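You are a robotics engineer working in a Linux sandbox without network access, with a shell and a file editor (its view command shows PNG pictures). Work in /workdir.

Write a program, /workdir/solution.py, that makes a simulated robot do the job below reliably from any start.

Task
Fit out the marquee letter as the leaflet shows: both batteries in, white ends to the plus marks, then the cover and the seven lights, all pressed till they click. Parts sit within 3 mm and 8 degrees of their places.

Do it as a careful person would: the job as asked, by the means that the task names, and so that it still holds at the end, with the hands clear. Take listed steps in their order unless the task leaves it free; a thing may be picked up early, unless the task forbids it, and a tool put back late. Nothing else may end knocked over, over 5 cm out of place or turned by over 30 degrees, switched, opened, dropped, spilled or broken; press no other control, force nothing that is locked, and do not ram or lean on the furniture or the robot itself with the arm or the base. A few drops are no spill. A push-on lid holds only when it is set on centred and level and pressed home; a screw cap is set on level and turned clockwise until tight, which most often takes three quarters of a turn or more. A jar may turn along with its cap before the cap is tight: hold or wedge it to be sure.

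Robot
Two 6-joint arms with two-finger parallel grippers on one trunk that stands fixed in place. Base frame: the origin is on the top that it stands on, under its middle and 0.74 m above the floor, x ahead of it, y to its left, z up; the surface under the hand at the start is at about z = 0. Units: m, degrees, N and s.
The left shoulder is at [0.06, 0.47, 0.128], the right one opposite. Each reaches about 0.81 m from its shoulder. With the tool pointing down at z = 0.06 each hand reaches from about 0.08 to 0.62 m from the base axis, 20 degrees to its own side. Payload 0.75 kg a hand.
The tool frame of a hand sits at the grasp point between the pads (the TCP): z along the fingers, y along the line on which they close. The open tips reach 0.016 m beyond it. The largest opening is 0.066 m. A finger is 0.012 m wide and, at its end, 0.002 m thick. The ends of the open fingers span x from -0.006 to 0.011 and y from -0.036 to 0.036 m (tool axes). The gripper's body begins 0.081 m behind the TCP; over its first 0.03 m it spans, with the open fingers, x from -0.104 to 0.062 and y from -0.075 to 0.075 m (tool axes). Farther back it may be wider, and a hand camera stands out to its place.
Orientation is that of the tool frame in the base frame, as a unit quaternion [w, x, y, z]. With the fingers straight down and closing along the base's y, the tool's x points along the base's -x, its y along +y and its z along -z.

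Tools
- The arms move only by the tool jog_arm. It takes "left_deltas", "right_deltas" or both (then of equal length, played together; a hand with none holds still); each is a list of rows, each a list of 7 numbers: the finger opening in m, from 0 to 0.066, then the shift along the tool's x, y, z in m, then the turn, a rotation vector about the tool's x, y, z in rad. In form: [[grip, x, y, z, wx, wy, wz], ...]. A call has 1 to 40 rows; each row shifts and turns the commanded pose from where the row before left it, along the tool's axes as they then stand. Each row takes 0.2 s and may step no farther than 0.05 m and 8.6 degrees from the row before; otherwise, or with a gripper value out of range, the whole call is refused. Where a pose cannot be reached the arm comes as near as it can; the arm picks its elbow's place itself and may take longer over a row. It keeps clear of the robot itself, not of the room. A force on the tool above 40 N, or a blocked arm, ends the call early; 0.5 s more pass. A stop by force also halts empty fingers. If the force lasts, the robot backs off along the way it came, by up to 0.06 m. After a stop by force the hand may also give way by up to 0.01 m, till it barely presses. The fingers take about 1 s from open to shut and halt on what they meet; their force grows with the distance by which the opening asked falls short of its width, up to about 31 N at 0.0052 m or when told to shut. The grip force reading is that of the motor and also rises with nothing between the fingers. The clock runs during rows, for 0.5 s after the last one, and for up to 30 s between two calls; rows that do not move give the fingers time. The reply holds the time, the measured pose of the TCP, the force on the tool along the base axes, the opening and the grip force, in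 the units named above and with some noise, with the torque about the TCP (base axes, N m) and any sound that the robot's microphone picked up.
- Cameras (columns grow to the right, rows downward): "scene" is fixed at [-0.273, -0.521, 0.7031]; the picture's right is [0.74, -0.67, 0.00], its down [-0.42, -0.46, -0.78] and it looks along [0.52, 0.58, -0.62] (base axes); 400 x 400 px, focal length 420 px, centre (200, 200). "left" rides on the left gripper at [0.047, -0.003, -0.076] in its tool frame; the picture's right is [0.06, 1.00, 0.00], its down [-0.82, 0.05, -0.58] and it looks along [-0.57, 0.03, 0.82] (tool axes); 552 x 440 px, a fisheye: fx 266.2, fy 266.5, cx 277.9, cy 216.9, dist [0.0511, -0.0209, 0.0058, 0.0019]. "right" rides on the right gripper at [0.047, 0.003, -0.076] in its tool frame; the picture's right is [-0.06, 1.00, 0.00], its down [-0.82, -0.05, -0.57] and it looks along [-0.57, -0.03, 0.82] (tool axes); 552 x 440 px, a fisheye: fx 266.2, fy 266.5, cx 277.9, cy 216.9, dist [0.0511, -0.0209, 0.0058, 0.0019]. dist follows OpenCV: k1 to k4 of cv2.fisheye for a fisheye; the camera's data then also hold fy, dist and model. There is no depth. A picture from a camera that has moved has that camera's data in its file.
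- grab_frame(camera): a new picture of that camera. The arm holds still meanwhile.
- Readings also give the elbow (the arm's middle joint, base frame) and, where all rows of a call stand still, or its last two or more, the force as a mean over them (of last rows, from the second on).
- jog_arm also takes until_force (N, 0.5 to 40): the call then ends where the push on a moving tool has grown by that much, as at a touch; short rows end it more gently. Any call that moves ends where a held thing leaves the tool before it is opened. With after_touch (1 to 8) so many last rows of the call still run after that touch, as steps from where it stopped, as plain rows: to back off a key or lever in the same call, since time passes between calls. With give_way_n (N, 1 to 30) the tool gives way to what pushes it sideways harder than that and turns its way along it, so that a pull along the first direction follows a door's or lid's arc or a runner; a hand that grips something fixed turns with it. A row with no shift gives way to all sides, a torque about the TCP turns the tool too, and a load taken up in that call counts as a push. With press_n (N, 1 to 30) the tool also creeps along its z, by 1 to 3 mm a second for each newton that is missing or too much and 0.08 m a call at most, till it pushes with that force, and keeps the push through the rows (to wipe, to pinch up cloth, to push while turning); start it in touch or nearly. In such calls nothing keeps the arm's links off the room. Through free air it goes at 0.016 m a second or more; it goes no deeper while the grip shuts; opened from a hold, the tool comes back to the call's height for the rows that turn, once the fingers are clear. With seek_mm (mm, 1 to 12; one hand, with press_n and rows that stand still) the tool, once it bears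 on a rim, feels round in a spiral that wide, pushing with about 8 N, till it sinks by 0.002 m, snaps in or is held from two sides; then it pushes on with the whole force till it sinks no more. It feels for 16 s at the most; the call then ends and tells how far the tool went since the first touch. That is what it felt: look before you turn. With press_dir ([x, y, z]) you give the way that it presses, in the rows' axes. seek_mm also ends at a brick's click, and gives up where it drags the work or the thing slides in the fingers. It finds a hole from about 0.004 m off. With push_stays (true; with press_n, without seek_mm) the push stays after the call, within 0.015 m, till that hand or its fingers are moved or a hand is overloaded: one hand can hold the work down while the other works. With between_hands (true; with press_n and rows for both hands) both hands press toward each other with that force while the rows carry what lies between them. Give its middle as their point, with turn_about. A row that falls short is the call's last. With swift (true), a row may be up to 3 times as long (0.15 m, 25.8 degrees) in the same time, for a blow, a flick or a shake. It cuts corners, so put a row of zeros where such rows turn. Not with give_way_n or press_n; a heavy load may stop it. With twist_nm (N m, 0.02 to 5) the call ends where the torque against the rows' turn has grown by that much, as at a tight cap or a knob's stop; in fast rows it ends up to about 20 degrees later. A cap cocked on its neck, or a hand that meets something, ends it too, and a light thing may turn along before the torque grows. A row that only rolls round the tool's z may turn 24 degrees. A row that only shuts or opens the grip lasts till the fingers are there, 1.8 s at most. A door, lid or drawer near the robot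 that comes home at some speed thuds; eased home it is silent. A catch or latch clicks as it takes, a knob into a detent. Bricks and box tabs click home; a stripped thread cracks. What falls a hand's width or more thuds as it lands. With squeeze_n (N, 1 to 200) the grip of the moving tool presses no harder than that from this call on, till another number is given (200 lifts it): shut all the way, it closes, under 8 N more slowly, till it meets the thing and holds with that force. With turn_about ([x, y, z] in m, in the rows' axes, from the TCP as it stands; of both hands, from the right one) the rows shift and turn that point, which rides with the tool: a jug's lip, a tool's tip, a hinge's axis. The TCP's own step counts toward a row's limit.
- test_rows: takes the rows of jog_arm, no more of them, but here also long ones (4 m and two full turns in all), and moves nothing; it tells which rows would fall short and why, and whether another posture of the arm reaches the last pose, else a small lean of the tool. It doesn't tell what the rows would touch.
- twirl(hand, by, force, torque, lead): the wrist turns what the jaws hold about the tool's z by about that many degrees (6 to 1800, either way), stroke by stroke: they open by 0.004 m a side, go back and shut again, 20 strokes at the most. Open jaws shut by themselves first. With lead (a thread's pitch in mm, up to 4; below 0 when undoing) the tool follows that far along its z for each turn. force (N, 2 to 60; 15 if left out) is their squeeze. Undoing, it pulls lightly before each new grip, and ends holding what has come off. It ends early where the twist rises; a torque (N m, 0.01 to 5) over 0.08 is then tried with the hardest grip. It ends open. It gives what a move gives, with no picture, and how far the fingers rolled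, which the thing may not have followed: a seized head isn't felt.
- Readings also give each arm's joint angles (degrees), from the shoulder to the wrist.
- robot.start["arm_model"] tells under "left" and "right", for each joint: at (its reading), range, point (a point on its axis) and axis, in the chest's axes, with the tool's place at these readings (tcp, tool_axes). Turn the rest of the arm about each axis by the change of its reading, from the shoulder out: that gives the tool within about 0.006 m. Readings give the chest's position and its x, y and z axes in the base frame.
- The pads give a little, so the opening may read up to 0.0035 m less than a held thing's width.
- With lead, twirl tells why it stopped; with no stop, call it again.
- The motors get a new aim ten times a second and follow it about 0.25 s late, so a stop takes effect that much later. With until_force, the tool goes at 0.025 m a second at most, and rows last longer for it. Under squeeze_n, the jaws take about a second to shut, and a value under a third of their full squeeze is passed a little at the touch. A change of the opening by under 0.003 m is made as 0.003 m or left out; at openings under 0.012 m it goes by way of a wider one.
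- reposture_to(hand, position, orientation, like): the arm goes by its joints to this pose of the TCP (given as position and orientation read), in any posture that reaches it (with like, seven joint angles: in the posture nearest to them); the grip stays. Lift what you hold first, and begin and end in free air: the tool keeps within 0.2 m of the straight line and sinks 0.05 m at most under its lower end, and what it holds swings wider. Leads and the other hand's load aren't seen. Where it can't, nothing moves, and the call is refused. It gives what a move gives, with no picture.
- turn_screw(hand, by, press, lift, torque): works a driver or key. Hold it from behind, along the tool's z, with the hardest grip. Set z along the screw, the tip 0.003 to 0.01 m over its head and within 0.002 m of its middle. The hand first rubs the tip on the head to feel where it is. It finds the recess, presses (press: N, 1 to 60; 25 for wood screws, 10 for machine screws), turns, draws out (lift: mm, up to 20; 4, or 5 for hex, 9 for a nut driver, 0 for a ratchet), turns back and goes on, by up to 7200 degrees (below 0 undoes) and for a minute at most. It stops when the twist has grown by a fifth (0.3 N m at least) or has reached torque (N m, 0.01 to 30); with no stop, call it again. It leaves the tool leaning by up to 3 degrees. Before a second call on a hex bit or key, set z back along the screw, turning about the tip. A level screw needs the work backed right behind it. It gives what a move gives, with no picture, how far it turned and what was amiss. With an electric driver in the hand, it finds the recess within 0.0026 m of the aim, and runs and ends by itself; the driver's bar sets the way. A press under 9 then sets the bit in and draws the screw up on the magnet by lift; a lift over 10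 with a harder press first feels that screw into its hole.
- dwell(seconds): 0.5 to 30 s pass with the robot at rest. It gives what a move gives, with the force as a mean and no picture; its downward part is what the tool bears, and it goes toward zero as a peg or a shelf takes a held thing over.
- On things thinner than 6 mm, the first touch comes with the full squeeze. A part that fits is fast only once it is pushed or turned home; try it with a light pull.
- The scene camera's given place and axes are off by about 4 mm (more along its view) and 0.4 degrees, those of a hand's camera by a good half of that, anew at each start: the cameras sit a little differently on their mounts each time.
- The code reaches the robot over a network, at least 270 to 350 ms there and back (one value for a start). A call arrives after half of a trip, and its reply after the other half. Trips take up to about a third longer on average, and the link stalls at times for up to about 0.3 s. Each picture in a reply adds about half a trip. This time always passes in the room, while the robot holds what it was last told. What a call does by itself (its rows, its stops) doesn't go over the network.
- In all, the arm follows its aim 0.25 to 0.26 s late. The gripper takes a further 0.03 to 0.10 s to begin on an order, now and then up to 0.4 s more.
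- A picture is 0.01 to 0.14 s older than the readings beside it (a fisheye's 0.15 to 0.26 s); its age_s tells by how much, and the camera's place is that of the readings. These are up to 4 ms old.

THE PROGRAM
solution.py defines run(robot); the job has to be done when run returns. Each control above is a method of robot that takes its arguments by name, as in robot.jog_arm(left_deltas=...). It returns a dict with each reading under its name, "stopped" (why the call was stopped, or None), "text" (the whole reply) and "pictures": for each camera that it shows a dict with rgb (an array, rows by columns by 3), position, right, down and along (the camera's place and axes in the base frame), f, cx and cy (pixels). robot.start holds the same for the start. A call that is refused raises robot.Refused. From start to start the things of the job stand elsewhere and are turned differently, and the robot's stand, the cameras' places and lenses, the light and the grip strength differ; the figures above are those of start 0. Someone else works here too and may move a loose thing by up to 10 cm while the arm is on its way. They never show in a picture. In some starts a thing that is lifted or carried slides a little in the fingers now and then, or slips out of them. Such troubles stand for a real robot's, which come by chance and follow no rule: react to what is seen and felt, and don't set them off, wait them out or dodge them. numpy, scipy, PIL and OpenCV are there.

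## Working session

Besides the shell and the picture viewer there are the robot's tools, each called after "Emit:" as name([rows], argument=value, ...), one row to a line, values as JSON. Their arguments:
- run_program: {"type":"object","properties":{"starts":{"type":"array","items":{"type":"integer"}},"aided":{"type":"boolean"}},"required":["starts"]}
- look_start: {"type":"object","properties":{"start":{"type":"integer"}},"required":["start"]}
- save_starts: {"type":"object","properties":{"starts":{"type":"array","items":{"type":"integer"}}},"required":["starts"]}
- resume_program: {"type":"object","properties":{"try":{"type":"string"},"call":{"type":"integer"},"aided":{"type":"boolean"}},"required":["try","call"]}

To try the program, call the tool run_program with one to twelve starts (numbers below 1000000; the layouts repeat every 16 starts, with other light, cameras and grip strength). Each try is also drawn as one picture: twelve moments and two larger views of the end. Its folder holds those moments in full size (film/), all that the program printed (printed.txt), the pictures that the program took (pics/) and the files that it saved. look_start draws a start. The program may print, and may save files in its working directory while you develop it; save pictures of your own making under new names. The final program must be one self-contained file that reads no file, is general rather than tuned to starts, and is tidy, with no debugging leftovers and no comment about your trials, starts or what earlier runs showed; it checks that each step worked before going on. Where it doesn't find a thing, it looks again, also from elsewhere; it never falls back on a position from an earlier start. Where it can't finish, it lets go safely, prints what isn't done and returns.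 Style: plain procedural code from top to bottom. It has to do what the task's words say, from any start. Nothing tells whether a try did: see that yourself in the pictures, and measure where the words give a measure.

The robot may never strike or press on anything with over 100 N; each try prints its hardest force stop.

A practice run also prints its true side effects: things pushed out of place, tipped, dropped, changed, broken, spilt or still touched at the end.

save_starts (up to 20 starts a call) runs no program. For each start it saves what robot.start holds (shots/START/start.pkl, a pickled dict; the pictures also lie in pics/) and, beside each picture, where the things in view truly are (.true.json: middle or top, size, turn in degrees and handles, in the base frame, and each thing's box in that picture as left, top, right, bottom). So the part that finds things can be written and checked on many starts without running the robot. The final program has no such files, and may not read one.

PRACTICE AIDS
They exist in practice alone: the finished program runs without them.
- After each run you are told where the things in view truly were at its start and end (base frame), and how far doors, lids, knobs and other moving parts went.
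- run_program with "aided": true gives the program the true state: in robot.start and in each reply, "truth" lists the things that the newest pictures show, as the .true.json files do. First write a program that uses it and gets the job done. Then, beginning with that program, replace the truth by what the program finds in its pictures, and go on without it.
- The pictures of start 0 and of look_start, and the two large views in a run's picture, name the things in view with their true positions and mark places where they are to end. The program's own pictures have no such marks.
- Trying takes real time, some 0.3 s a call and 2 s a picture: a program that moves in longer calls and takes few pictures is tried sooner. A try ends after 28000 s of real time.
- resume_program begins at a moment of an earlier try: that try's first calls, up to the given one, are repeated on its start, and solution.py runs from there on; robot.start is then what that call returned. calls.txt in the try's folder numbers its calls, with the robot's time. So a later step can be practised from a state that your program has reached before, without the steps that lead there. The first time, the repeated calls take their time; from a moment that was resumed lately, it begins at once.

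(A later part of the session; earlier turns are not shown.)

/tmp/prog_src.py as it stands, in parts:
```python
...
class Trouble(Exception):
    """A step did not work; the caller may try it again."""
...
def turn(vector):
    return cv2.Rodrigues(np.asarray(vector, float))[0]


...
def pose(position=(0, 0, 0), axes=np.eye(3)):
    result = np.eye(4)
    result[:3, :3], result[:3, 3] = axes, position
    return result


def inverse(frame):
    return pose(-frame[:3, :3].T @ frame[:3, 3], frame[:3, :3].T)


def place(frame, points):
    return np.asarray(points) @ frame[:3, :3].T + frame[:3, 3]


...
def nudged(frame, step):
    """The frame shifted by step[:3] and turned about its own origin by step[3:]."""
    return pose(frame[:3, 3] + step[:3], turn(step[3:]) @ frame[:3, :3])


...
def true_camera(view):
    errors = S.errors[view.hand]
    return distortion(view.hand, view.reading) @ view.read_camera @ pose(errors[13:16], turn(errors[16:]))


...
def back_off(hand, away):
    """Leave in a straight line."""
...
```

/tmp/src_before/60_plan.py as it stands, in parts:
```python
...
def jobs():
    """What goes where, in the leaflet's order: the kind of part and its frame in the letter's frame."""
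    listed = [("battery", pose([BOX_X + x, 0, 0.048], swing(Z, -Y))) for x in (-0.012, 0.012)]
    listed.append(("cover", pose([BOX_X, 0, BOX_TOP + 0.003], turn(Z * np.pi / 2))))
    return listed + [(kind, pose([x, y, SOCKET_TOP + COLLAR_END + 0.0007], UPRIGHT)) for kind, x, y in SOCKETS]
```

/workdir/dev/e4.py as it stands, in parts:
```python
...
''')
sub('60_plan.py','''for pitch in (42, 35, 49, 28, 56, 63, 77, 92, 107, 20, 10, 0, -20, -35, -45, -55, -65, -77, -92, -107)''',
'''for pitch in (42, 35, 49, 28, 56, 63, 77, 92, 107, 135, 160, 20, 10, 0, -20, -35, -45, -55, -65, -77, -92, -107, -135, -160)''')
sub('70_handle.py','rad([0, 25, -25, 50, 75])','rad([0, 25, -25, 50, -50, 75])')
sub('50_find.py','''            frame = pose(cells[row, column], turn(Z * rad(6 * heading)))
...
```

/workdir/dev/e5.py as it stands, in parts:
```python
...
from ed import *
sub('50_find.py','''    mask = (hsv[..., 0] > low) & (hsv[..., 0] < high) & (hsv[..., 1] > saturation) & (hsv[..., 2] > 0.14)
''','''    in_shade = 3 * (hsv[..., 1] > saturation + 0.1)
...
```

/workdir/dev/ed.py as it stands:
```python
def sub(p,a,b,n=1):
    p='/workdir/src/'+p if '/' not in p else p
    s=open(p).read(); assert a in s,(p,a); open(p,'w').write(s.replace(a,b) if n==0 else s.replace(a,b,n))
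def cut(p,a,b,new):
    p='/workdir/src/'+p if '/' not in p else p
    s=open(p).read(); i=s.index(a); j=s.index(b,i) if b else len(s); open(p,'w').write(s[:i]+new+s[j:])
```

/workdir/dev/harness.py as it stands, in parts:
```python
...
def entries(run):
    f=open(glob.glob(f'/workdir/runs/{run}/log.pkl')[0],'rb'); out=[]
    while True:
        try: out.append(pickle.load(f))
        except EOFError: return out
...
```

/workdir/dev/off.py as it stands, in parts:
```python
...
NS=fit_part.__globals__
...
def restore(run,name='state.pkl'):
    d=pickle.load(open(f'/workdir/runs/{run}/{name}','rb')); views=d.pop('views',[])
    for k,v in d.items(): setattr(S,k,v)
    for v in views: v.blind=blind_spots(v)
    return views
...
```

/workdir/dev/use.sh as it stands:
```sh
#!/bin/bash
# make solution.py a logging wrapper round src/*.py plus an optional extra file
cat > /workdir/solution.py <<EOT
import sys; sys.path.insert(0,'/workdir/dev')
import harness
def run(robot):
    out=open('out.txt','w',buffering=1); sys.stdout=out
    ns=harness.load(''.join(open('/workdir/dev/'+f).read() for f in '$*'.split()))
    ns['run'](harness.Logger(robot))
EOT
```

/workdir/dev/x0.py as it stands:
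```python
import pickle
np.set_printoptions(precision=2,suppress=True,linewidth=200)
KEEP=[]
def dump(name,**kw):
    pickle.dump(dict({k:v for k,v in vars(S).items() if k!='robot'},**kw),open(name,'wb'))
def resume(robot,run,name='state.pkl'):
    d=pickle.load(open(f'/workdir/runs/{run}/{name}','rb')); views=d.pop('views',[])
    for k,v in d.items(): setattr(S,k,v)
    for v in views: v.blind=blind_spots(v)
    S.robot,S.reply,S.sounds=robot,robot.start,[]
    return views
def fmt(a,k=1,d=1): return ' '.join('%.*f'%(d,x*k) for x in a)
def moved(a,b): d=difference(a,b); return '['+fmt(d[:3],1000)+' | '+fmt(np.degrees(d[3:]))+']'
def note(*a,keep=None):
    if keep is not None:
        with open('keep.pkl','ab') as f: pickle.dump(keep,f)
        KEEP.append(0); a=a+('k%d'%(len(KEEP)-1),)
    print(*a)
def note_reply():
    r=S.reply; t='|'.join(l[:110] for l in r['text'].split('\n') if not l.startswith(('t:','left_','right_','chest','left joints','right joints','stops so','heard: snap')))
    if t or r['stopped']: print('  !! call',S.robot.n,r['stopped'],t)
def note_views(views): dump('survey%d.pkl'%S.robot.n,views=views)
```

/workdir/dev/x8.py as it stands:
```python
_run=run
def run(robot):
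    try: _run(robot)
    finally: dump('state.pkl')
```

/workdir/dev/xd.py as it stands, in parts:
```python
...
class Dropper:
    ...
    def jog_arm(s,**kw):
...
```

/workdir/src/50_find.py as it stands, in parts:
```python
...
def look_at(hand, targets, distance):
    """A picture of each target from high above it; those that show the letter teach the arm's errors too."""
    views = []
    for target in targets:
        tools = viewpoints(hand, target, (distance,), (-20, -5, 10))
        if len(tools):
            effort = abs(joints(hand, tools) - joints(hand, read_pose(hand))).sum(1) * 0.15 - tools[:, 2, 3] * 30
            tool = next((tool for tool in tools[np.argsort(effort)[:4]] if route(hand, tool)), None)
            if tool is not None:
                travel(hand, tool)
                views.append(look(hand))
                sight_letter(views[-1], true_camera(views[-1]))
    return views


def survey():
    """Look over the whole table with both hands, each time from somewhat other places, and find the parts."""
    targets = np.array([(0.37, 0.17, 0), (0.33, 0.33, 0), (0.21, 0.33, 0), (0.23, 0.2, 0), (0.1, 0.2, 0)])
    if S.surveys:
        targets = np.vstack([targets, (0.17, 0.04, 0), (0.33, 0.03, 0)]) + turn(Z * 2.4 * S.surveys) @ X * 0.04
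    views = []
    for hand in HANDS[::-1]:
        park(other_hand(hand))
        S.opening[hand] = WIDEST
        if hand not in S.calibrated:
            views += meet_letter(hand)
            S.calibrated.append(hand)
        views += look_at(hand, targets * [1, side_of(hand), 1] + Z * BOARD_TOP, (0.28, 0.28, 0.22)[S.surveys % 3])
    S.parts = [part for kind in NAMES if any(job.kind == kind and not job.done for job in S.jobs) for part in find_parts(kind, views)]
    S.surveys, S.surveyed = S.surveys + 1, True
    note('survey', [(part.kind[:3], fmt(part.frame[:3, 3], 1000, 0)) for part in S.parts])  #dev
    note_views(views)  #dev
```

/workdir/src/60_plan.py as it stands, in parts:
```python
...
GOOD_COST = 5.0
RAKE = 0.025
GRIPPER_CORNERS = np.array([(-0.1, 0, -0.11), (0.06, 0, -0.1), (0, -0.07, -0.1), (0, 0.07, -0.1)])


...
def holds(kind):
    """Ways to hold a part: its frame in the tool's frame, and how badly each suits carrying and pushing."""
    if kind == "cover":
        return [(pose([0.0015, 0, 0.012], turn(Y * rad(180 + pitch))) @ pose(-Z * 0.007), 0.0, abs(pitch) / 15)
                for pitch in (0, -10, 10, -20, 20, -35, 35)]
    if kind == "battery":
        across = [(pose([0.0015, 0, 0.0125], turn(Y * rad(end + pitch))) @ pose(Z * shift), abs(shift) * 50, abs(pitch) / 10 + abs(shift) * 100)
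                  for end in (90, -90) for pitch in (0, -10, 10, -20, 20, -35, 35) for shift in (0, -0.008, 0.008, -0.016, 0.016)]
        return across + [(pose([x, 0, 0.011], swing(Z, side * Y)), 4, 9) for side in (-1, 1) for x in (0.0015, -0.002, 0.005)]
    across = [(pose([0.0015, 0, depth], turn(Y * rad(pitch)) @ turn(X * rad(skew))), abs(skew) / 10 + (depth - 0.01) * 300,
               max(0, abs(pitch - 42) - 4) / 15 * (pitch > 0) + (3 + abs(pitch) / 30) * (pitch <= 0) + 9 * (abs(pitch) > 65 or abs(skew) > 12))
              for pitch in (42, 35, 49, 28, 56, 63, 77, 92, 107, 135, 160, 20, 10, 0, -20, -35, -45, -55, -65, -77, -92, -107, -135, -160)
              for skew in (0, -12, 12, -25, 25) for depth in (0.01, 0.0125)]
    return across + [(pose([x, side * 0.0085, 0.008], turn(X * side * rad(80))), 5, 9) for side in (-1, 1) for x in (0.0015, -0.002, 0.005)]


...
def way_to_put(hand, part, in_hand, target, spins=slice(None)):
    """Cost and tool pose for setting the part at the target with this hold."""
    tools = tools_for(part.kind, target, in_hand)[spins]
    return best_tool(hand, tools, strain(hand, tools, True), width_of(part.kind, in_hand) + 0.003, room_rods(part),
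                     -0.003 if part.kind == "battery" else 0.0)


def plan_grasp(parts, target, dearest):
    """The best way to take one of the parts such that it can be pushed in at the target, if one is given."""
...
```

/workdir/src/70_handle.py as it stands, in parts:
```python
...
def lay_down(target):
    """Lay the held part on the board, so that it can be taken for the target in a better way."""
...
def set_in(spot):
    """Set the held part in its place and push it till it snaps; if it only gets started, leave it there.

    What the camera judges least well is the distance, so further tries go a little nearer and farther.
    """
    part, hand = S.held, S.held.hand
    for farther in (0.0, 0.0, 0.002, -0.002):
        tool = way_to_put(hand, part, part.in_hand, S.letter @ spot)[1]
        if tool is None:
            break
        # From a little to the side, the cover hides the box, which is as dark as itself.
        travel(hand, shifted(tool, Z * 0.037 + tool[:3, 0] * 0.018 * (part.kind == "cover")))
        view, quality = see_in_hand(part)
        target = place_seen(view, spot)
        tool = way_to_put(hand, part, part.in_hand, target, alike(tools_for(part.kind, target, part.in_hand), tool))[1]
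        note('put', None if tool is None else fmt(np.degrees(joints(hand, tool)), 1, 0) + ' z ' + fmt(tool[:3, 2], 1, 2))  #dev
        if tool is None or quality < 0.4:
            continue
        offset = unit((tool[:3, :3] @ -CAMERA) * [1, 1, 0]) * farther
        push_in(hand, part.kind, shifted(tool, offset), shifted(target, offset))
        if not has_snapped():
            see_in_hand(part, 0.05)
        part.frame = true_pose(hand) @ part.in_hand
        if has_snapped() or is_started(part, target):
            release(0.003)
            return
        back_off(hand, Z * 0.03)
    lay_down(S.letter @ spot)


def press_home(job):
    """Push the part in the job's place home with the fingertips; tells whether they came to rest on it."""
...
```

View /workdir/v/a.png

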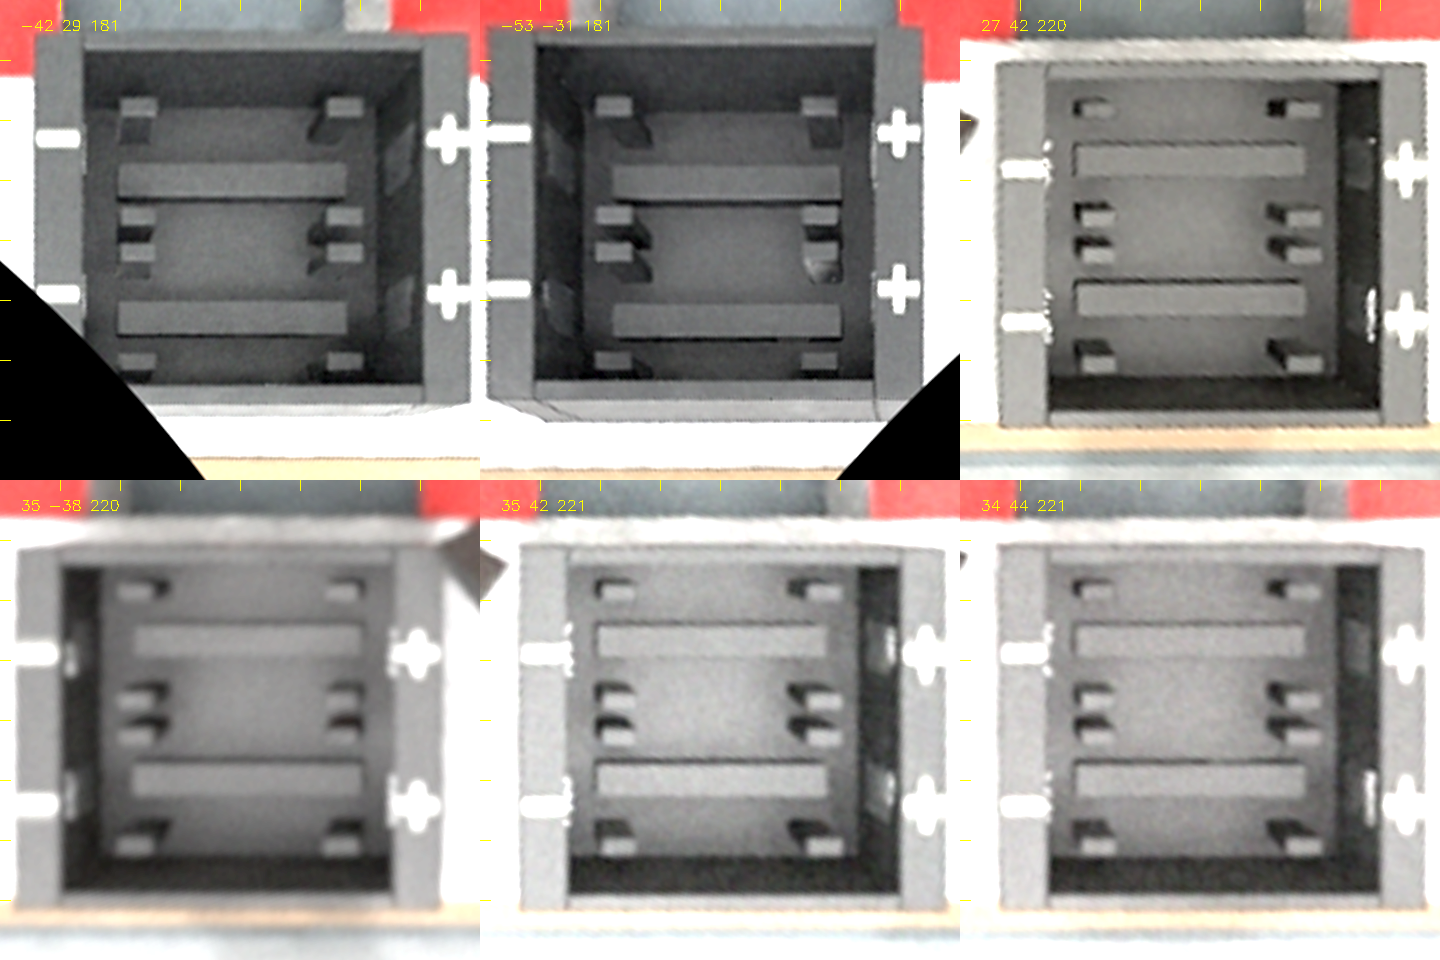

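```bash
cd /workdir && cat > dev/a.py <<'E'
import harness,numpy as np,sys,glob
out={}
for run in sorted(glob.glob('/workdir/runs/023*'))+sorted(glob.glob('/workdir/runs/022*')):
    last={'left':1,'right':1}
    for n,kw,r in harness.entries(run.split('/')[-1]):
        if n=='jog_arm':
            h='left' if 'left_deltas' in kw else 'right'; a=kw[h+'_deltas'][-1][0]
            if last[h]==0 and a>0: out.setdefault(round(a*1000),[]).append(round((r[h+'_gripper_width']-a)*1000,1))
            last[h]=a
for k,v in sorted(out.items()): print(k,len(v),sorted(v)[:8],max(v))
E
python dev/a.py
cat > solution.py <<'E'
import numpy as np
def show(tag,r):
    if 'left_position' in r: print(tag,'w %.1f'%(r['left_gripper_width']*1000),'gf',r['left_grip_force'],np.round(np.array(r['left_position'])*1000,1),r['left_contact_force'],[l for l in r['text'].split('\n') if l.startswith('heard')],r['stopped'])
    if tag in('g','start'):
      print('   ',[(t['name'][:8],t['centre'],t.get('tilt')) for t in r.get('truth',[]) if 'purple' in str(t) or 'red marquee' in str(t)])
def run(robot):
    z=[0.017,0,0,0,0,0,0]
    r=robot.jog_arm(left_deltas=[z]*4); show('open',r)
    for i in range(3):
        r=robot.jog_arm(left_deltas=[[0.017,-0.006,0,-0.002,0,0,0]]+[z]*2); show('slide',r)
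    r=robot.grab_frame(camera='left'); show('g',r)
    for i in range(4):
        r=robot.jog_arm(left_deltas=[[0.017,0,0,-0.007,0,0,0]]+[z]*2); show('up',r)
        if i%2: r=robot.grab_frame(camera='left'); show('g',r)
E
```

```text
15 18 [-0.2, -0.2, -0.2, -0.2, -0.2, -0.2, -0.1, -0.1] 0.2
17 36 [-0.4, -0.4, -0.3, -0.3, -0.3, -0.3, -0.3, -0.3] 0.0
22 1 [-0.2] -0.2
24 123 [-0.4, -0.2, -0.2, -0.2, -0.2, -0.2, -0.2, -0.2] 0.5
26 1 [-0.0] -0.0
29 23 [-0.4, -0.3, -0.2, -0.2, -0.2, -0.1, -0.1, 0.0] 0.5
46 1 [0.2] 0.2
```

Emit:
resume_program(try="025_start91", call=127, aided=true)

```text
start 91: the program ran to its end; ended at 284 s after 11 calls; force stops 0; side effects: marquee letter is still touched; picture: runs/029_start91/film.png
truly, at the start (base frame, m): purple battery middle [0.173, 0.185, 0.022], turned -90.0 degrees; purple battery middle [0.233, 0.211, 0.018], turned -50.0 degrees; battery cover middle [0.331, 0.174, 0.021], turned 66.0 degrees; yellow globe light middle [0.121, -0.15, 0.02], turned 135.0 degrees; yellow globe light middle [0.273, -0.153, 0.02], turned -69.0 degrees; yellow globe light middle [0.132, -0.217, 0.02], turned -178.0 degrees; yellow globe light middle [0.19, -0.353, 0.009], turned -79.0 degrees; green globe light middle [0.302, -0.237, 0.02], turned -88.0 degrees; green globe light middle [0.294, -0.354, 0.009], turned 53.0 degrees; blue globe light middle [0.328, -0.127, 0.02], turned 68.0 degrees; red marquee letter middle [0.242, 0.0, 0.034], turned -90.0 degrees; marquee work board middle [0.243, 0.0, 0.012], turned -90.0 degrees; marquee leaflet middle [0.516, 0.06, 0.133], turned -92.0 degrees
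truly, at the end (base frame, m): purple battery middle [0.148, -0.006, 0.056], turned -90.0 degrees; purple battery middle [0.173, -0.006, 0.061], turned -86.0 degrees; battery cover middle [0.331, 0.173, 0.021], turned 66.0 degrees; yellow globe light middle [0.122, -0.152, 0.02], turned 135.0 degrees; yellow globe light middle [0.273, -0.155, 0.02], turned -70.0 degrees; yellow globe light middle [0.133, -0.218, 0.02], turned -178.0 degrees; yellow globe light middle [0.19, -0.353, 0.009], turned -79.0 degrees; green globe light middle [0.302, -0.238, 0.02], turned -86.0 degrees; green globe light middle [0.294, -0.354, 0.009], turned 53.0 degrees; blue globe light middle [0.328, -0.128, 0.02], turned 68.0 degrees; red marquee letter middle [0.242, -0.003, 0.04], turned -89.0 degrees; marquee work board middle [0.243, -0.002, 0.012], turned -90.0 degrees; marquee leaflet middle [0.516, 0.06, 0.133], turned -92.0 degrees
open w 14.1 gf 0.1 [173.9 -12.2  64.1] [-0.5, 3.4, 7.7] [] None
slide w 14.1 gf 0.1 [173.9 -12.8  64.8] [-2.5, 16.9, 8.7] [] None
slide w 14.1 gf 0.0 [173.9 -13.1  64.8] [-2.8, 24.5, 11.0] [] None
slide w 14.1 gf 0.1 [174.3 -15.3  65. ] [-5.0, 28.4, 11.5] ['heard: pop'] None
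    [('purple b', [0.148, -0.003, 0.048], 12), ('purple b', [0.174, -0.003, 0.053], 27), ('red marq', [0.242, -0.002, 0.034], 0)]
up w 14.4 gf 0.0 [174.5 -17.8  65.6] [-2.7, 22.4, 4.1] [] None
up w 14.7 gf 0.0 [174.1 -17.9  66.3] [-1.6, 18.3, -3.9] [] None
    [('purple b', [0.148, -0.003, 0.049], 12), ('purple b', [0.174, -0.003, 0.054], 27), ('red marq', [0.242, -0.002, 0.034], 0)]
up w 15.4 gf 0.1 [174.5 -19.3  69.7] [-0.1, 11.1, -2.8] [] None
up w 16.6 gf 0.1 [173.5 -23.4  76.9] [2.0, 5.6, -2.9] [] None
    [('purple b', [0.148, -0.006, 0.056], 13), ('purple b', [0.173, -0.006, 0.061], 26), ('red marq', [0.242, -0.003, 0.04], 4)]
```

```bash
cd /workdir && sed -i 's/\[\[0.017,-0.006,0,-0.002,0,0,0\]\]/[[0.017,0.007,0,-0.002,0,0,0]]/' solution.py
```

```text
(no output)
```

Emit:
resume_program(try="025_start91", call=127, aided=true)

```text
start 91: the program ran to its end; ended at 284 s after 11 calls; force stops 0; side effects: none; picture: runs/030_start91/film.png
truly, at the start (base frame, m): purple battery middle [0.173, 0.185, 0.022], turned -90.0 degrees; purple battery middle [0.233, 0.211, 0.018], turned -50.0 degrees; battery cover middle [0.331, 0.174, 0.021], turned 66.0 degrees; yellow globe light middle [0.121, -0.15, 0.02], turned 135.0 degrees; yellow globe light middle [0.273, -0.153, 0.02], turned -69.0 degrees; yellow globe light middle [0.132, -0.217, 0.02], turned -178.0 degrees; yellow globe light middle [0.19, -0.353, 0.009], turned -79.0 degrees; green globe light middle [0.302, -0.237, 0.02], turned -88.0 degrees; green globe light middle [0.294, -0.354, 0.009], turned 53.0 degrees; blue globe light middle [0.328, -0.127, 0.02], turned 68.0 degrees; red marquee letter middle [0.242, 0.0, 0.034], turned -90.0 degrees; marquee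 work board middle [0.243, 0.0, 0.012], turned -90.0 degrees; marquee leaflet middle [0.516, 0.06, 0.133], turned -92.0 degrees
truly, at the end (base frame, m): purple battery middle [0.147, 0.005, 0.048], turned -91.0 degrees; purple battery middle [0.171, 0.005, 0.053], turned -87.0 degrees; battery cover middle [0.331, 0.177, 0.021], turned 66.0 degrees; yellow globe light middle [0.12, -0.146, 0.02], turned 135.0 degrees; yellow globe light middle [0.272, -0.15, 0.02], turned -68.0 degrees; yellow globe light middle [0.131, -0.212, 0.02], turned -179.0 degrees; yellow globe light middle [0.19, -0.353, 0.009], turned -79.0 degrees; green globe light middle [0.3, -0.233, 0.02], turned -89.0 degrees; green globe light middle [0.294, -0.354, 0.009], turned 53.0 degrees; blue globe light middle [0.327, -0.123, 0.02], turned 67.0 degrees; red marquee letter middle [0.241, 0.004, 0.034], turned -90.0 degrees; marquee work board middle [0.242, 0.004, 0.012], turned -90.0 degrees; marquee leaflet middle [0.516, 0.06, 0.133], turned -92.0 degrees
open w 14.1 gf 0.1 [173.9 -12.2  64.1] [-0.5, 3.4, 7.7] [] None
slide w 14.1 gf 0.1 [173.8 -11.4  64. ] [2.0, -8.1, 6.2] [] None
slide w 14.4 gf 0.1 [174.2 -10.3  64.7] [5.0, -21.1, 1.1] [] None
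slide w 14.7 gf 0.0 [173.3  -5.2  65.9] [5.2, -24.0, 0.6] [] None
    [('purple b', [0.147, 0.005, 0.049], 12), ('purple b', [0.172, 0.005, 0.052], 20), ('red marq', [0.241, 0.004, 0.034], 0)]
up w 17.0 gf 0.2 [170.5   8.7  64. ] [2.0, -5.7, -0.2] ['heard: pop'] None
up w 17.0 gf 0.0 [170.1  12.1  64.1] [0.7, -1.3, -3.4] [] None
    [('purple b', [0.147, 0.005, 0.048], 12), ('purple b', [0.172, 0.005, 0.053], 11), ('red marq', [0.241, 0.004, 0.034], 0)]
up w 16.6 gf 0.2 [168.7  14.2  70.2] [0.1, 0.0, -1.5] [] None
up w 16.6 gf 0.1 [167.5  12.9  77.3] [1.4, 0.3, -2.9] [] None
    [('purple b', [0.147, 0.005, 0.048], 12), ('purple b', [0.171, 0.005, 0.053], 14), ('red marq', [0.241, 0.004, 0.034], 0)]
```

```bash
cd /workdir && cat dev/ed.py; cat > dev/a.py <<'E'
from off import *
import glob
NS['note']=lambda *a,**k:None
for run in sorted(glob.glob('/workdir/runs/02[234]*')):
    run=run.split('/')[-1]; out=[]; known=None
    for f in sorted(glob.glob('/workdir/runs/%s/survey*'%run),key=lambda f:int(f.split('survey')[1][:-4])):
        V=restore(run,f.split('/')[-1])
        mine=[s for s in S.sightings if any(np.allclose(s.reading,v.reading) for v in V)]
        sh=[norm((true_camera(s)@inverse(s.seen_from)-S.letter)[:2,3])*1000 for s in mine]
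        sh2=[norm((true_camera(s)-S.letter@s.seen_from)[:2,3])*1000 for s in mine]
        out.append('%d/%d:%.1f'%(len(sh),len(V),np.median(sh) if sh else -1))
    print(run[-2:],' '.join(out))
E
python dev/a.py
```

```text
def sub(p,a,b,n=1):
    p='/workdir/src/'+p if '/' not in p else p
    s=open(p).read(); assert a in s,(p,a); open(p,'w').write(s.replace(a,b) if n==0 else s.replace(a,b,n))
def cut(p,a,b,new):
    p='/workdir/src/'+p if '/' not in p else p
    s=open(p).read(); i=s.index(a); j=s.index(b,i) if b else len(s); open(p,'w').write(s[:i]+new+s[j:])
48 25/28:0.4 10/14:0.6
49 25/28:0.4
50 22/28:0.2 7/14:0.7
51 25/28:0.2
52 27/28:0.3
53 25/28:0.3 10/14:0.5
54 23/28:0.3
55 22/28:0.4 10/14:0.6
56 23/28:0.4
57 24/28:0.2
58 24/28:0.2 8/14:0.6
59 28/28:0.3 10/14:0.4 10/14:0.6
60 25/28:0.3
61 24/28:0.3 8/14:0.7
62 27/28:0.3
63 26/28:0.4
66 21/28:0.2 9/14:0.9 10/14:0.5 10/14:0.6 8/14:0.4
68 25/28:0.3 11/14:0.6
64 26/28:0.3 10/14:0.3
65 25/28:0.3 9/14:0.8 10/14:0.4 9/14:0.4 10/14:0.5 11/14:0.2
67 25/28:0.3 9/14:0.6 10/14:0.5 8/14:0.8 10/14:0.4 13/14:0.3 9/14:0.4 11/14:0.6 9/14:0.9 7/14:1.1 10/14:0.8 8/14:0.7 10/14:0.7 10/14:0.6 6/14:0.6 10/14:0.7 10/14:0.6
69 23/28:0.3 9/14:0.4 9/14:0.4 11/14:0.6 12/14:0.3 10/14:0.6 10/14:0.5 13/14:0.6 9/14:0.6 10/14:0.5 10/14:0.5 9/14:0.6 12/14:0.5 11/14:0.5
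71 23/28:0.4 9/14:0.4 9/14:0.1 10/14:0.3 10/14:0.4
76 27/28:0.4 11/14:0.5 10/14:0.3 11/14:0.4 10/14:0.4 10/14:0.3 10/14:0.4 13/14:0.4
```

```bash
cd /workdir && cat > dev/a.py <<'E'
from ed import *
sub('60_plan.py','RAKE = 0.025\n','RAKE = 0.025\nBETWEEN_CLIPS = 0.006\n')
cut('60_plan.py','        across = [(pose([0.0015, 0, 0.0125], turn(Y * rad(end + pitch)))','        return across + [(pose([x, 0, 0.011]','''        across = [(pose([0.0015, 0, 0.0125], turn(Y * rad(end + pitch))) @ pose(Z * shift), abs(shift) * 50, abs(pitch) / 10 + abs(shift) * 300)
                  for end in (90, -90) for pitch in (0, -10, 10, -20, 20, -35, 35)
                  for shift in (0, -0.0035, 0.0035, -0.009, 0.009, -0.016, 0.016)]
''')
sub('60_plan.py','''    """Cost and tool pose for setting the part at the target with this hold."""
''','''    """Cost and tool pose for setting the part at the target with this hold.

    A battery must be held by its middle: nearer its ends, the fingers would wedge in the box's clips.
    """
    if part.kind == "battery" and abs(place(inverse(in_hand), [0.0015, 0, 0.0125])[2]) > BETWEEN_CLIPS:
        return np.inf, None
''')
sub('70_handle.py','''        back_off(hand, Z * 0.03)
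    lay_down(S.letter @ spot)
''','''        back_off(hand, Z * 0.03)
    else:
        raise Trouble("the %s does not get into its place" % NAMES[part.kind])
    lay_down(S.letter @ spot)
''')
sub('50_find.py','''def survey():
''','''def letter_stays(sightings):
    """Whether there are enough of these sightings, and they show the letter where it is taken to be."""
    shifts = [norm((true_camera(view) @ inverse(view.seen_from) - S.letter)[:2, 3]) for view in sightings]
    return len(shifts) > 2 and np.median(shifts) < 0.0022


def survey():
''')
sub('50_find.py','''    views = []
    for hand in HANDS[::-1]:''','''    views, known = [], len(S.sightings)
    for hand in HANDS[::-1]:''')
sub('50_find.py','''    S.parts = [part for kind in NAMES if any(''','''    if not letter_stays(S.sightings[known:]):
        S.sightings, S.calibrated = [], []
        raise Trouble("the letter is not where it was")
    S.parts = [part for kind in NAMES if any(''')
E
python dev/a.py && cat > dev/xm.py <<'E'
# practice only: makes the program believe the letter elsewhere, as if it had been moved
_do=do_job
def do_job(job):
    k=int(abs(S.robot.start['left_position'][0])*1e4)%3
    if job is S.jobs[(2,5,8)[k]] and not getattr(S,'fooled',0):
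        S.fooled=1
        new=nudged(S.letter,np.array([(0.003,0.003,0,0,0,0.01),(0.004,-0.03,0,0,0,0.05),(-0.001,0.005,0,0,0,0)][k]))
        M=new@inverse(S.letter)
        for s in S.sightings: s.seen_from=inverse(new)@S.letter@s.seen_from
        S.letter=new; print('FOOLED',k)
    _do(job)
E
dev/use.sh x0.py x8.py xm.py
```

```text
(no output)
```

Emit:
run_program(starts=[91,58,92,93,94], aided=true)

```text
start 91: the program ran to its end; ended at 1368 s after 718 calls; force stops 0; side effects: none; picture: runs/031_start91/film.png
truly, at the start (base frame, m): purple battery middle [0.173, 0.185, 0.022], turned -90.0 degrees; purple battery middle [0.233, 0.211, 0.018], turned -50.0 degrees; battery cover middle [0.331, 0.174, 0.021], turned 66.0 degrees; yellow globe light middle [0.121, -0.15, 0.02], turned 135.0 degrees; yellow globe light middle [0.273, -0.153, 0.02], turned -69.0 degrees; yellow globe light middle [0.132, -0.217, 0.02], turned -178.0 degrees; yellow globe light middle [0.19, -0.353, 0.009], turned -79.0 degrees; green globe light middle [0.302, -0.237, 0.02], turned -88.0 degrees; green globe light middle [0.294, -0.354, 0.009], turned 53.0 degrees; blue globe light middle [0.328, -0.127, 0.02], turned 68.0 degrees; red marquee letter middle [0.242, 0.0, 0.034], turned -90.0 degrees; marquee work board middle [0.243, 0.0, 0.012], turned -90.0 degrees; marquee leaflet middle [0.516, 0.06, 0.133], turned -92.0 degrees
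truly, at the end (base frame, m): battery cover middle [0.161, 0.001, 0.06], turned 90.0 degrees; yellow globe light middle [0.337, -0.052, 0.055], turned -69.0 degrees; yellow globe light middle [0.217, 0.054, 0.055], turned -99.0 degrees; yellow globe light middle [0.337, 0.054, 0.055], turned -94.0 degrees; yellow globe light middle [0.217, -0.051, 0.056], turned -95.0 degrees; green globe light middle [0.277, -0.052, 0.056], turned -78.0 degrees; green globe light middle [0.277, 0.053, 0.055], turned 74.0 degrees; blue globe light middle [0.277, 0.001, 0.055], turned -122.0 degrees

start 58: the program ran to its end; ended at 1461 s after 779 calls; force stops 0; side effects: none; picture: runs/031_start58/film.png
truly, at the start (base frame, m): purple battery middle [0.222, 0.248, 0.018], turned -111.0 degrees; purple battery middle [0.286, 0.214, 0.018], turned -72.0 degrees; battery cover middle [0.375, 0.216, 0.021], turned -101.0 degrees; yellow globe light middle [0.141, -0.103, 0.009], turned -63.0 degrees; yellow globe light middle [0.389, -0.218, 0.02], turned -1.0 degrees; yellow globe light middle [0.178, -0.194, 0.02], turned 130.0 degrees; yellow globe light middle [0.132, -0.247, 0.009], turned -145.0 degrees; green globe light middle [0.336, -0.24, 0.02], turned 17.0 degrees; green globe light middle [0.323, -0.295, 0.02], turned 135.0 degrees; blue globe light middle [0.382, -0.163, 0.02], turned 80.0 degrees; red marquee letter middle [0.292, 0.0, 0.034], turned -90.0 degrees; marquee leaflet middle [0.56, -0.083, 0.133], turned -87.0 degrees; marquee work board middle [0.293, 0.0, 0.012], turned -90.0 degrees
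truly, at the end (base frame, m): battery cover middle [0.21, 0.0, 0.06], turned -90.0 degrees; yellow globe light middle [0.386, 0.053, 0.055], turned 107.0 degrees; yellow globe light middle [0.266, 0.053, 0.055], turned -126.0 degrees; yellow globe light middle [0.385, -0.054, 0.056], turned -77.0 degrees; yellow globe light middle [0.265, -0.054, 0.055], turned 44.0 degrees; green globe light middle [0.326, 0.052, 0.055], turned -93.0 degrees; green globe light middle [0.325, -0.054, 0.056], turned -102.0 degrees; blue globe light middle [0.326, -0.001, 0.055], turned -136.0 degrees

start 92: the program ran to its end; ended at 1230 s after 584 calls; force stops 0; side effects: none; picture: runs/031_start92/film.png
truly, at the start (base frame, m): purple battery middle [0.139, 0.218, 0.018], turned -10.0 degrees; purple battery middle [0.088, -0.089, 0.007], turned 62.0 degrees; battery cover middle [0.331, 0.153, 0.021], turned 89.0 degrees; yellow globe light middle [0.283, -0.278, 0.02], turned -60.0 degrees; yellow globe light middle [0.314, -0.126, 0.02], turned -2.0 degrees; yellow globe light middle [0.07, -0.188, 0.009], turned 125.0 degrees; yellow globe light middle [0.11, -0.269, 0.019], turned -138.0 degrees; green globe light middle [0.227, -0.294, 0.02], turned -80.0 degrees; green globe light middle [0.186, -0.123, 0.02], turned 28.0 degrees; blue globe light middle [0.287, -0.222, 0.02], turned -58.0 degrees; marquee leaflet middle [0.523, 0.054, 0.133], turned -88.0 degrees; red marquee letter middle [0.242, 0.0, 0.034], turned -90.0 degrees; marquee work board middle [0.243, 0.0, 0.012], turned -90.0 degrees
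truly, at the end (base frame, m): battery cover middle [0.16, 0.0, 0.06], turned 90.0 degrees; yellow globe light middle [0.215, 0.053, 0.055], turned -146.0 degrees; yellow globe light middle [0.216, -0.052, 0.055], turned -107.0 degrees; yellow globe light middle [0.336, -0.052, 0.055], turned -163.0 degrees; yellow globe light middle [0.335, 0.053, 0.056], turned -104.0 degrees; green globe light middle [0.275, 0.054, 0.055], turned -89.0 degrees; green globe light middle [0.276, -0.052, 0.055], turned -153.0 degrees; blue globe light middle [0.276, 0.0, 0.055], turned -106.0 degrees

start 93: the program ran to its end; ended at 1494 s after 771 calls; force stops 0; side effects: none; picture: runs/031_start93/film.png
truly, at the start (base frame, m): purple battery middle [0.169, 0.28, 0.018], turned -27.0 degrees; purple battery middle [0.218, 0.235, 0.022], turned -90.0 degrees; battery cover middle [0.333, 0.234, 0.021], turned -5.0 degrees; yellow globe light middle [0.185, -0.1, 0.032], turned -90.0 degrees; yellow globe light middle [0.307, -0.095, 0.02], turned 14.0 degrees; yellow globe light middle [0.053, -0.158, 0.009], turned -78.0 degrees; yellow globe light middle [0.126, -0.225, 0.02], turned 150.0 degrees; green globe light middle [0.326, -0.187, 0.02], turned -100.0 degrees; green globe light middle [0.085, -0.1, 0.009], turned -124.0 degrees; blue globe light middle [0.344, -0.068, 0.02], turned 151.0 degrees; marquee leaflet middle [0.509, -0.022, 0.133], turned -93.0 degrees; red marquee letter middle [0.242, 0.05, 0.034], turned -90.0 degrees; marquee work board middle [0.243, 0.05, 0.012], turned -90.0 degrees
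truly, at the end (base frame, m): battery cover middle [0.16, 0.05, 0.06], turned -90.0 degrees; yellow globe light middle [0.336, 0.103, 0.055], turned -167.0 degrees; yellow globe light middle [0.216, -0.002, 0.056], turned -89.0 degrees; yellow globe light middle [0.217, 0.103, 0.055], turned 35.0 degrees; yellow globe light middle [0.337, -0.003, 0.055], turned -87.0 degrees; green globe light middle [0.276, -0.003, 0.055], turned -133.0 degrees; green globe light middle [0.276, 0.103, 0.056], turned -76.0 degrees; blue globe light middle [0.276, 0.05, 0.055], turned -155.0 degrees

start 94: the program ran to its end; ended at 1465 s after 752 calls; force stops 0; side effects: none; picture: runs/031_start94/film.png
truly, at the start (base frame, m): purple battery middle [0.173, 0.235, 0.022], turned -90.0 degrees; purple battery middle [0.12, 0.282, 0.018], turned -4.0 degrees; battery cover middle [0.327, 0.255, 0.021], turned -114.0 degrees; yellow globe light middle [0.096, -0.052, 0.009], turned 160.0 degrees; yellow globe light middle [0.298, -0.119, 0.02], turned 43.0 degrees; yellow globe light middle [0.152, -0.187, 0.02], turned -157.0 degrees; yellow globe light middle [0.148, -0.284, 0.009], turned -75.0 degrees; green globe light middle [0.306, -0.168, 0.02], turned 114.0 degrees; green globe light middle [0.261, -0.198, 0.02], turned -82.0 degrees; blue globe light middle [0.257, -0.07, 0.02], turned 48.0 degrees; marquee leaflet middle [0.505, 0.072, 0.133], turned -91.0 degrees; red marquee letter middle [0.242, 0.05, 0.034], turned -90.0 degrees; marquee work board middle [0.243, 0.05, 0.012], turned -90.0 degrees
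truly, at the end (base frame, m): battery cover middle [0.16, 0.051, 0.06], turned -90.0 degrees; yellow globe light middle [0.335, -0.004, 0.056], turned 15.0 degrees; yellow globe light middle [0.336, 0.103, 0.055], turned -126.0 degrees; yellow globe light middle [0.216, -0.003, 0.055], turned -95.0 degrees; yellow globe light middle [0.216, 0.104, 0.056], turned -64.0 degrees; green globe light middle [0.276, -0.003, 0.055], turned -90.0 degrees; green globe light middle [0.276, 0.103, 0.055], turned -76.0 degrees; blue globe light middle [0.276, 0.05, 0.055], turned -174.0 degrees
```

```bash
cd /workdir && python dev/sum.py 031; grep -h FOOLED runs/031*/out.txt
```

```text
031_start58 {S10} batL<the battery is not where it was seen>{S10} batL+ batL+ covL+(seated 0.89 3.3 -0.7 1 k12) bluR[x 8.9:18]+ greR[x 9.2:18][x 9.1:16][x 9.4:17]+ greR[x 9.2:15][x 9.2:16][x 9.5:15]~~<the green light does not get into its place>{S5} greR+ yelR+ yelR+ yelR+ yelR(approach 8 1.5 3.3 1.9 a0.9)<the fingers did not get round the yellow light><the letter is not where it was>{S1} yelR+<all parts are fitted> 
031_start91 {S10} batL+ batL(re) batL+ covL+ bluR[x 9.6:14][x 9.5:16][x 9.7:16][x 9.8:16]<the blue light does not get into its place><the letter is not where it was>{S7} bluR+ greR[x 9.4:16]+ greR+ yelR+ yelR+ yelR~+ yelR(re)~<the yellow light did not stay where it was laid>{S1} yelR+<all parts are fitted> 
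031_start92 {S10} batL+ batL<the battery is not where it was seen>{S9} batR~+(seated 1.00 1.2 2.1 2 k8) covL+ bluR+ greR+<no green light can be reached><the letter is not where it was>{S5} greR(re) greR+ yelR+ yelR+ yelR+ yelR+(seated 0.99 0.5 2.1 0 k45)<all parts are fitted> 
031_start93 {S10} batL+ batL+ covL[x 1.2:33]+ bluR(re) bluR+ greR[x 9.1:16]+ greR(re) greR+ yelR[x 9.7:17][x 9.8:17][x 10.3:14][x 9.8:17]<the yellow light does not get into its place><the letter is not where it was>{S4} yelR+ yelR~+ yelR+ yelR+<all parts are fitted> 
031_start94 {S10} batL+ batL+ covL+(seated 0.68 3.3 -0.4 1 k11) bluR+ greR+ greR[x 9.8:17][x 9.5:15][x 9.4:18]+ yelR[x 10.4:16][x 10.8:16][x 10.9:16]+ yelR~[x 0.2:28]~+ yelR(approach 6 0.1 2.4 3.9 a0.3)<the fingers did not get round the yellow light><the letter is not where it was>{S2} yelR~+ yelR(re)~ yelR+<all parts are fitted> 
FOOLED 0
FOOLED 0
FOOLED 1
FOOLED 0
FOOLED 0
```

```bash
cd /workdir && dev/use.sh x0.py x8.py; df -h /workdir | tail -1
```

```text
/dev/vda        252G   12G   70G  15% /
```

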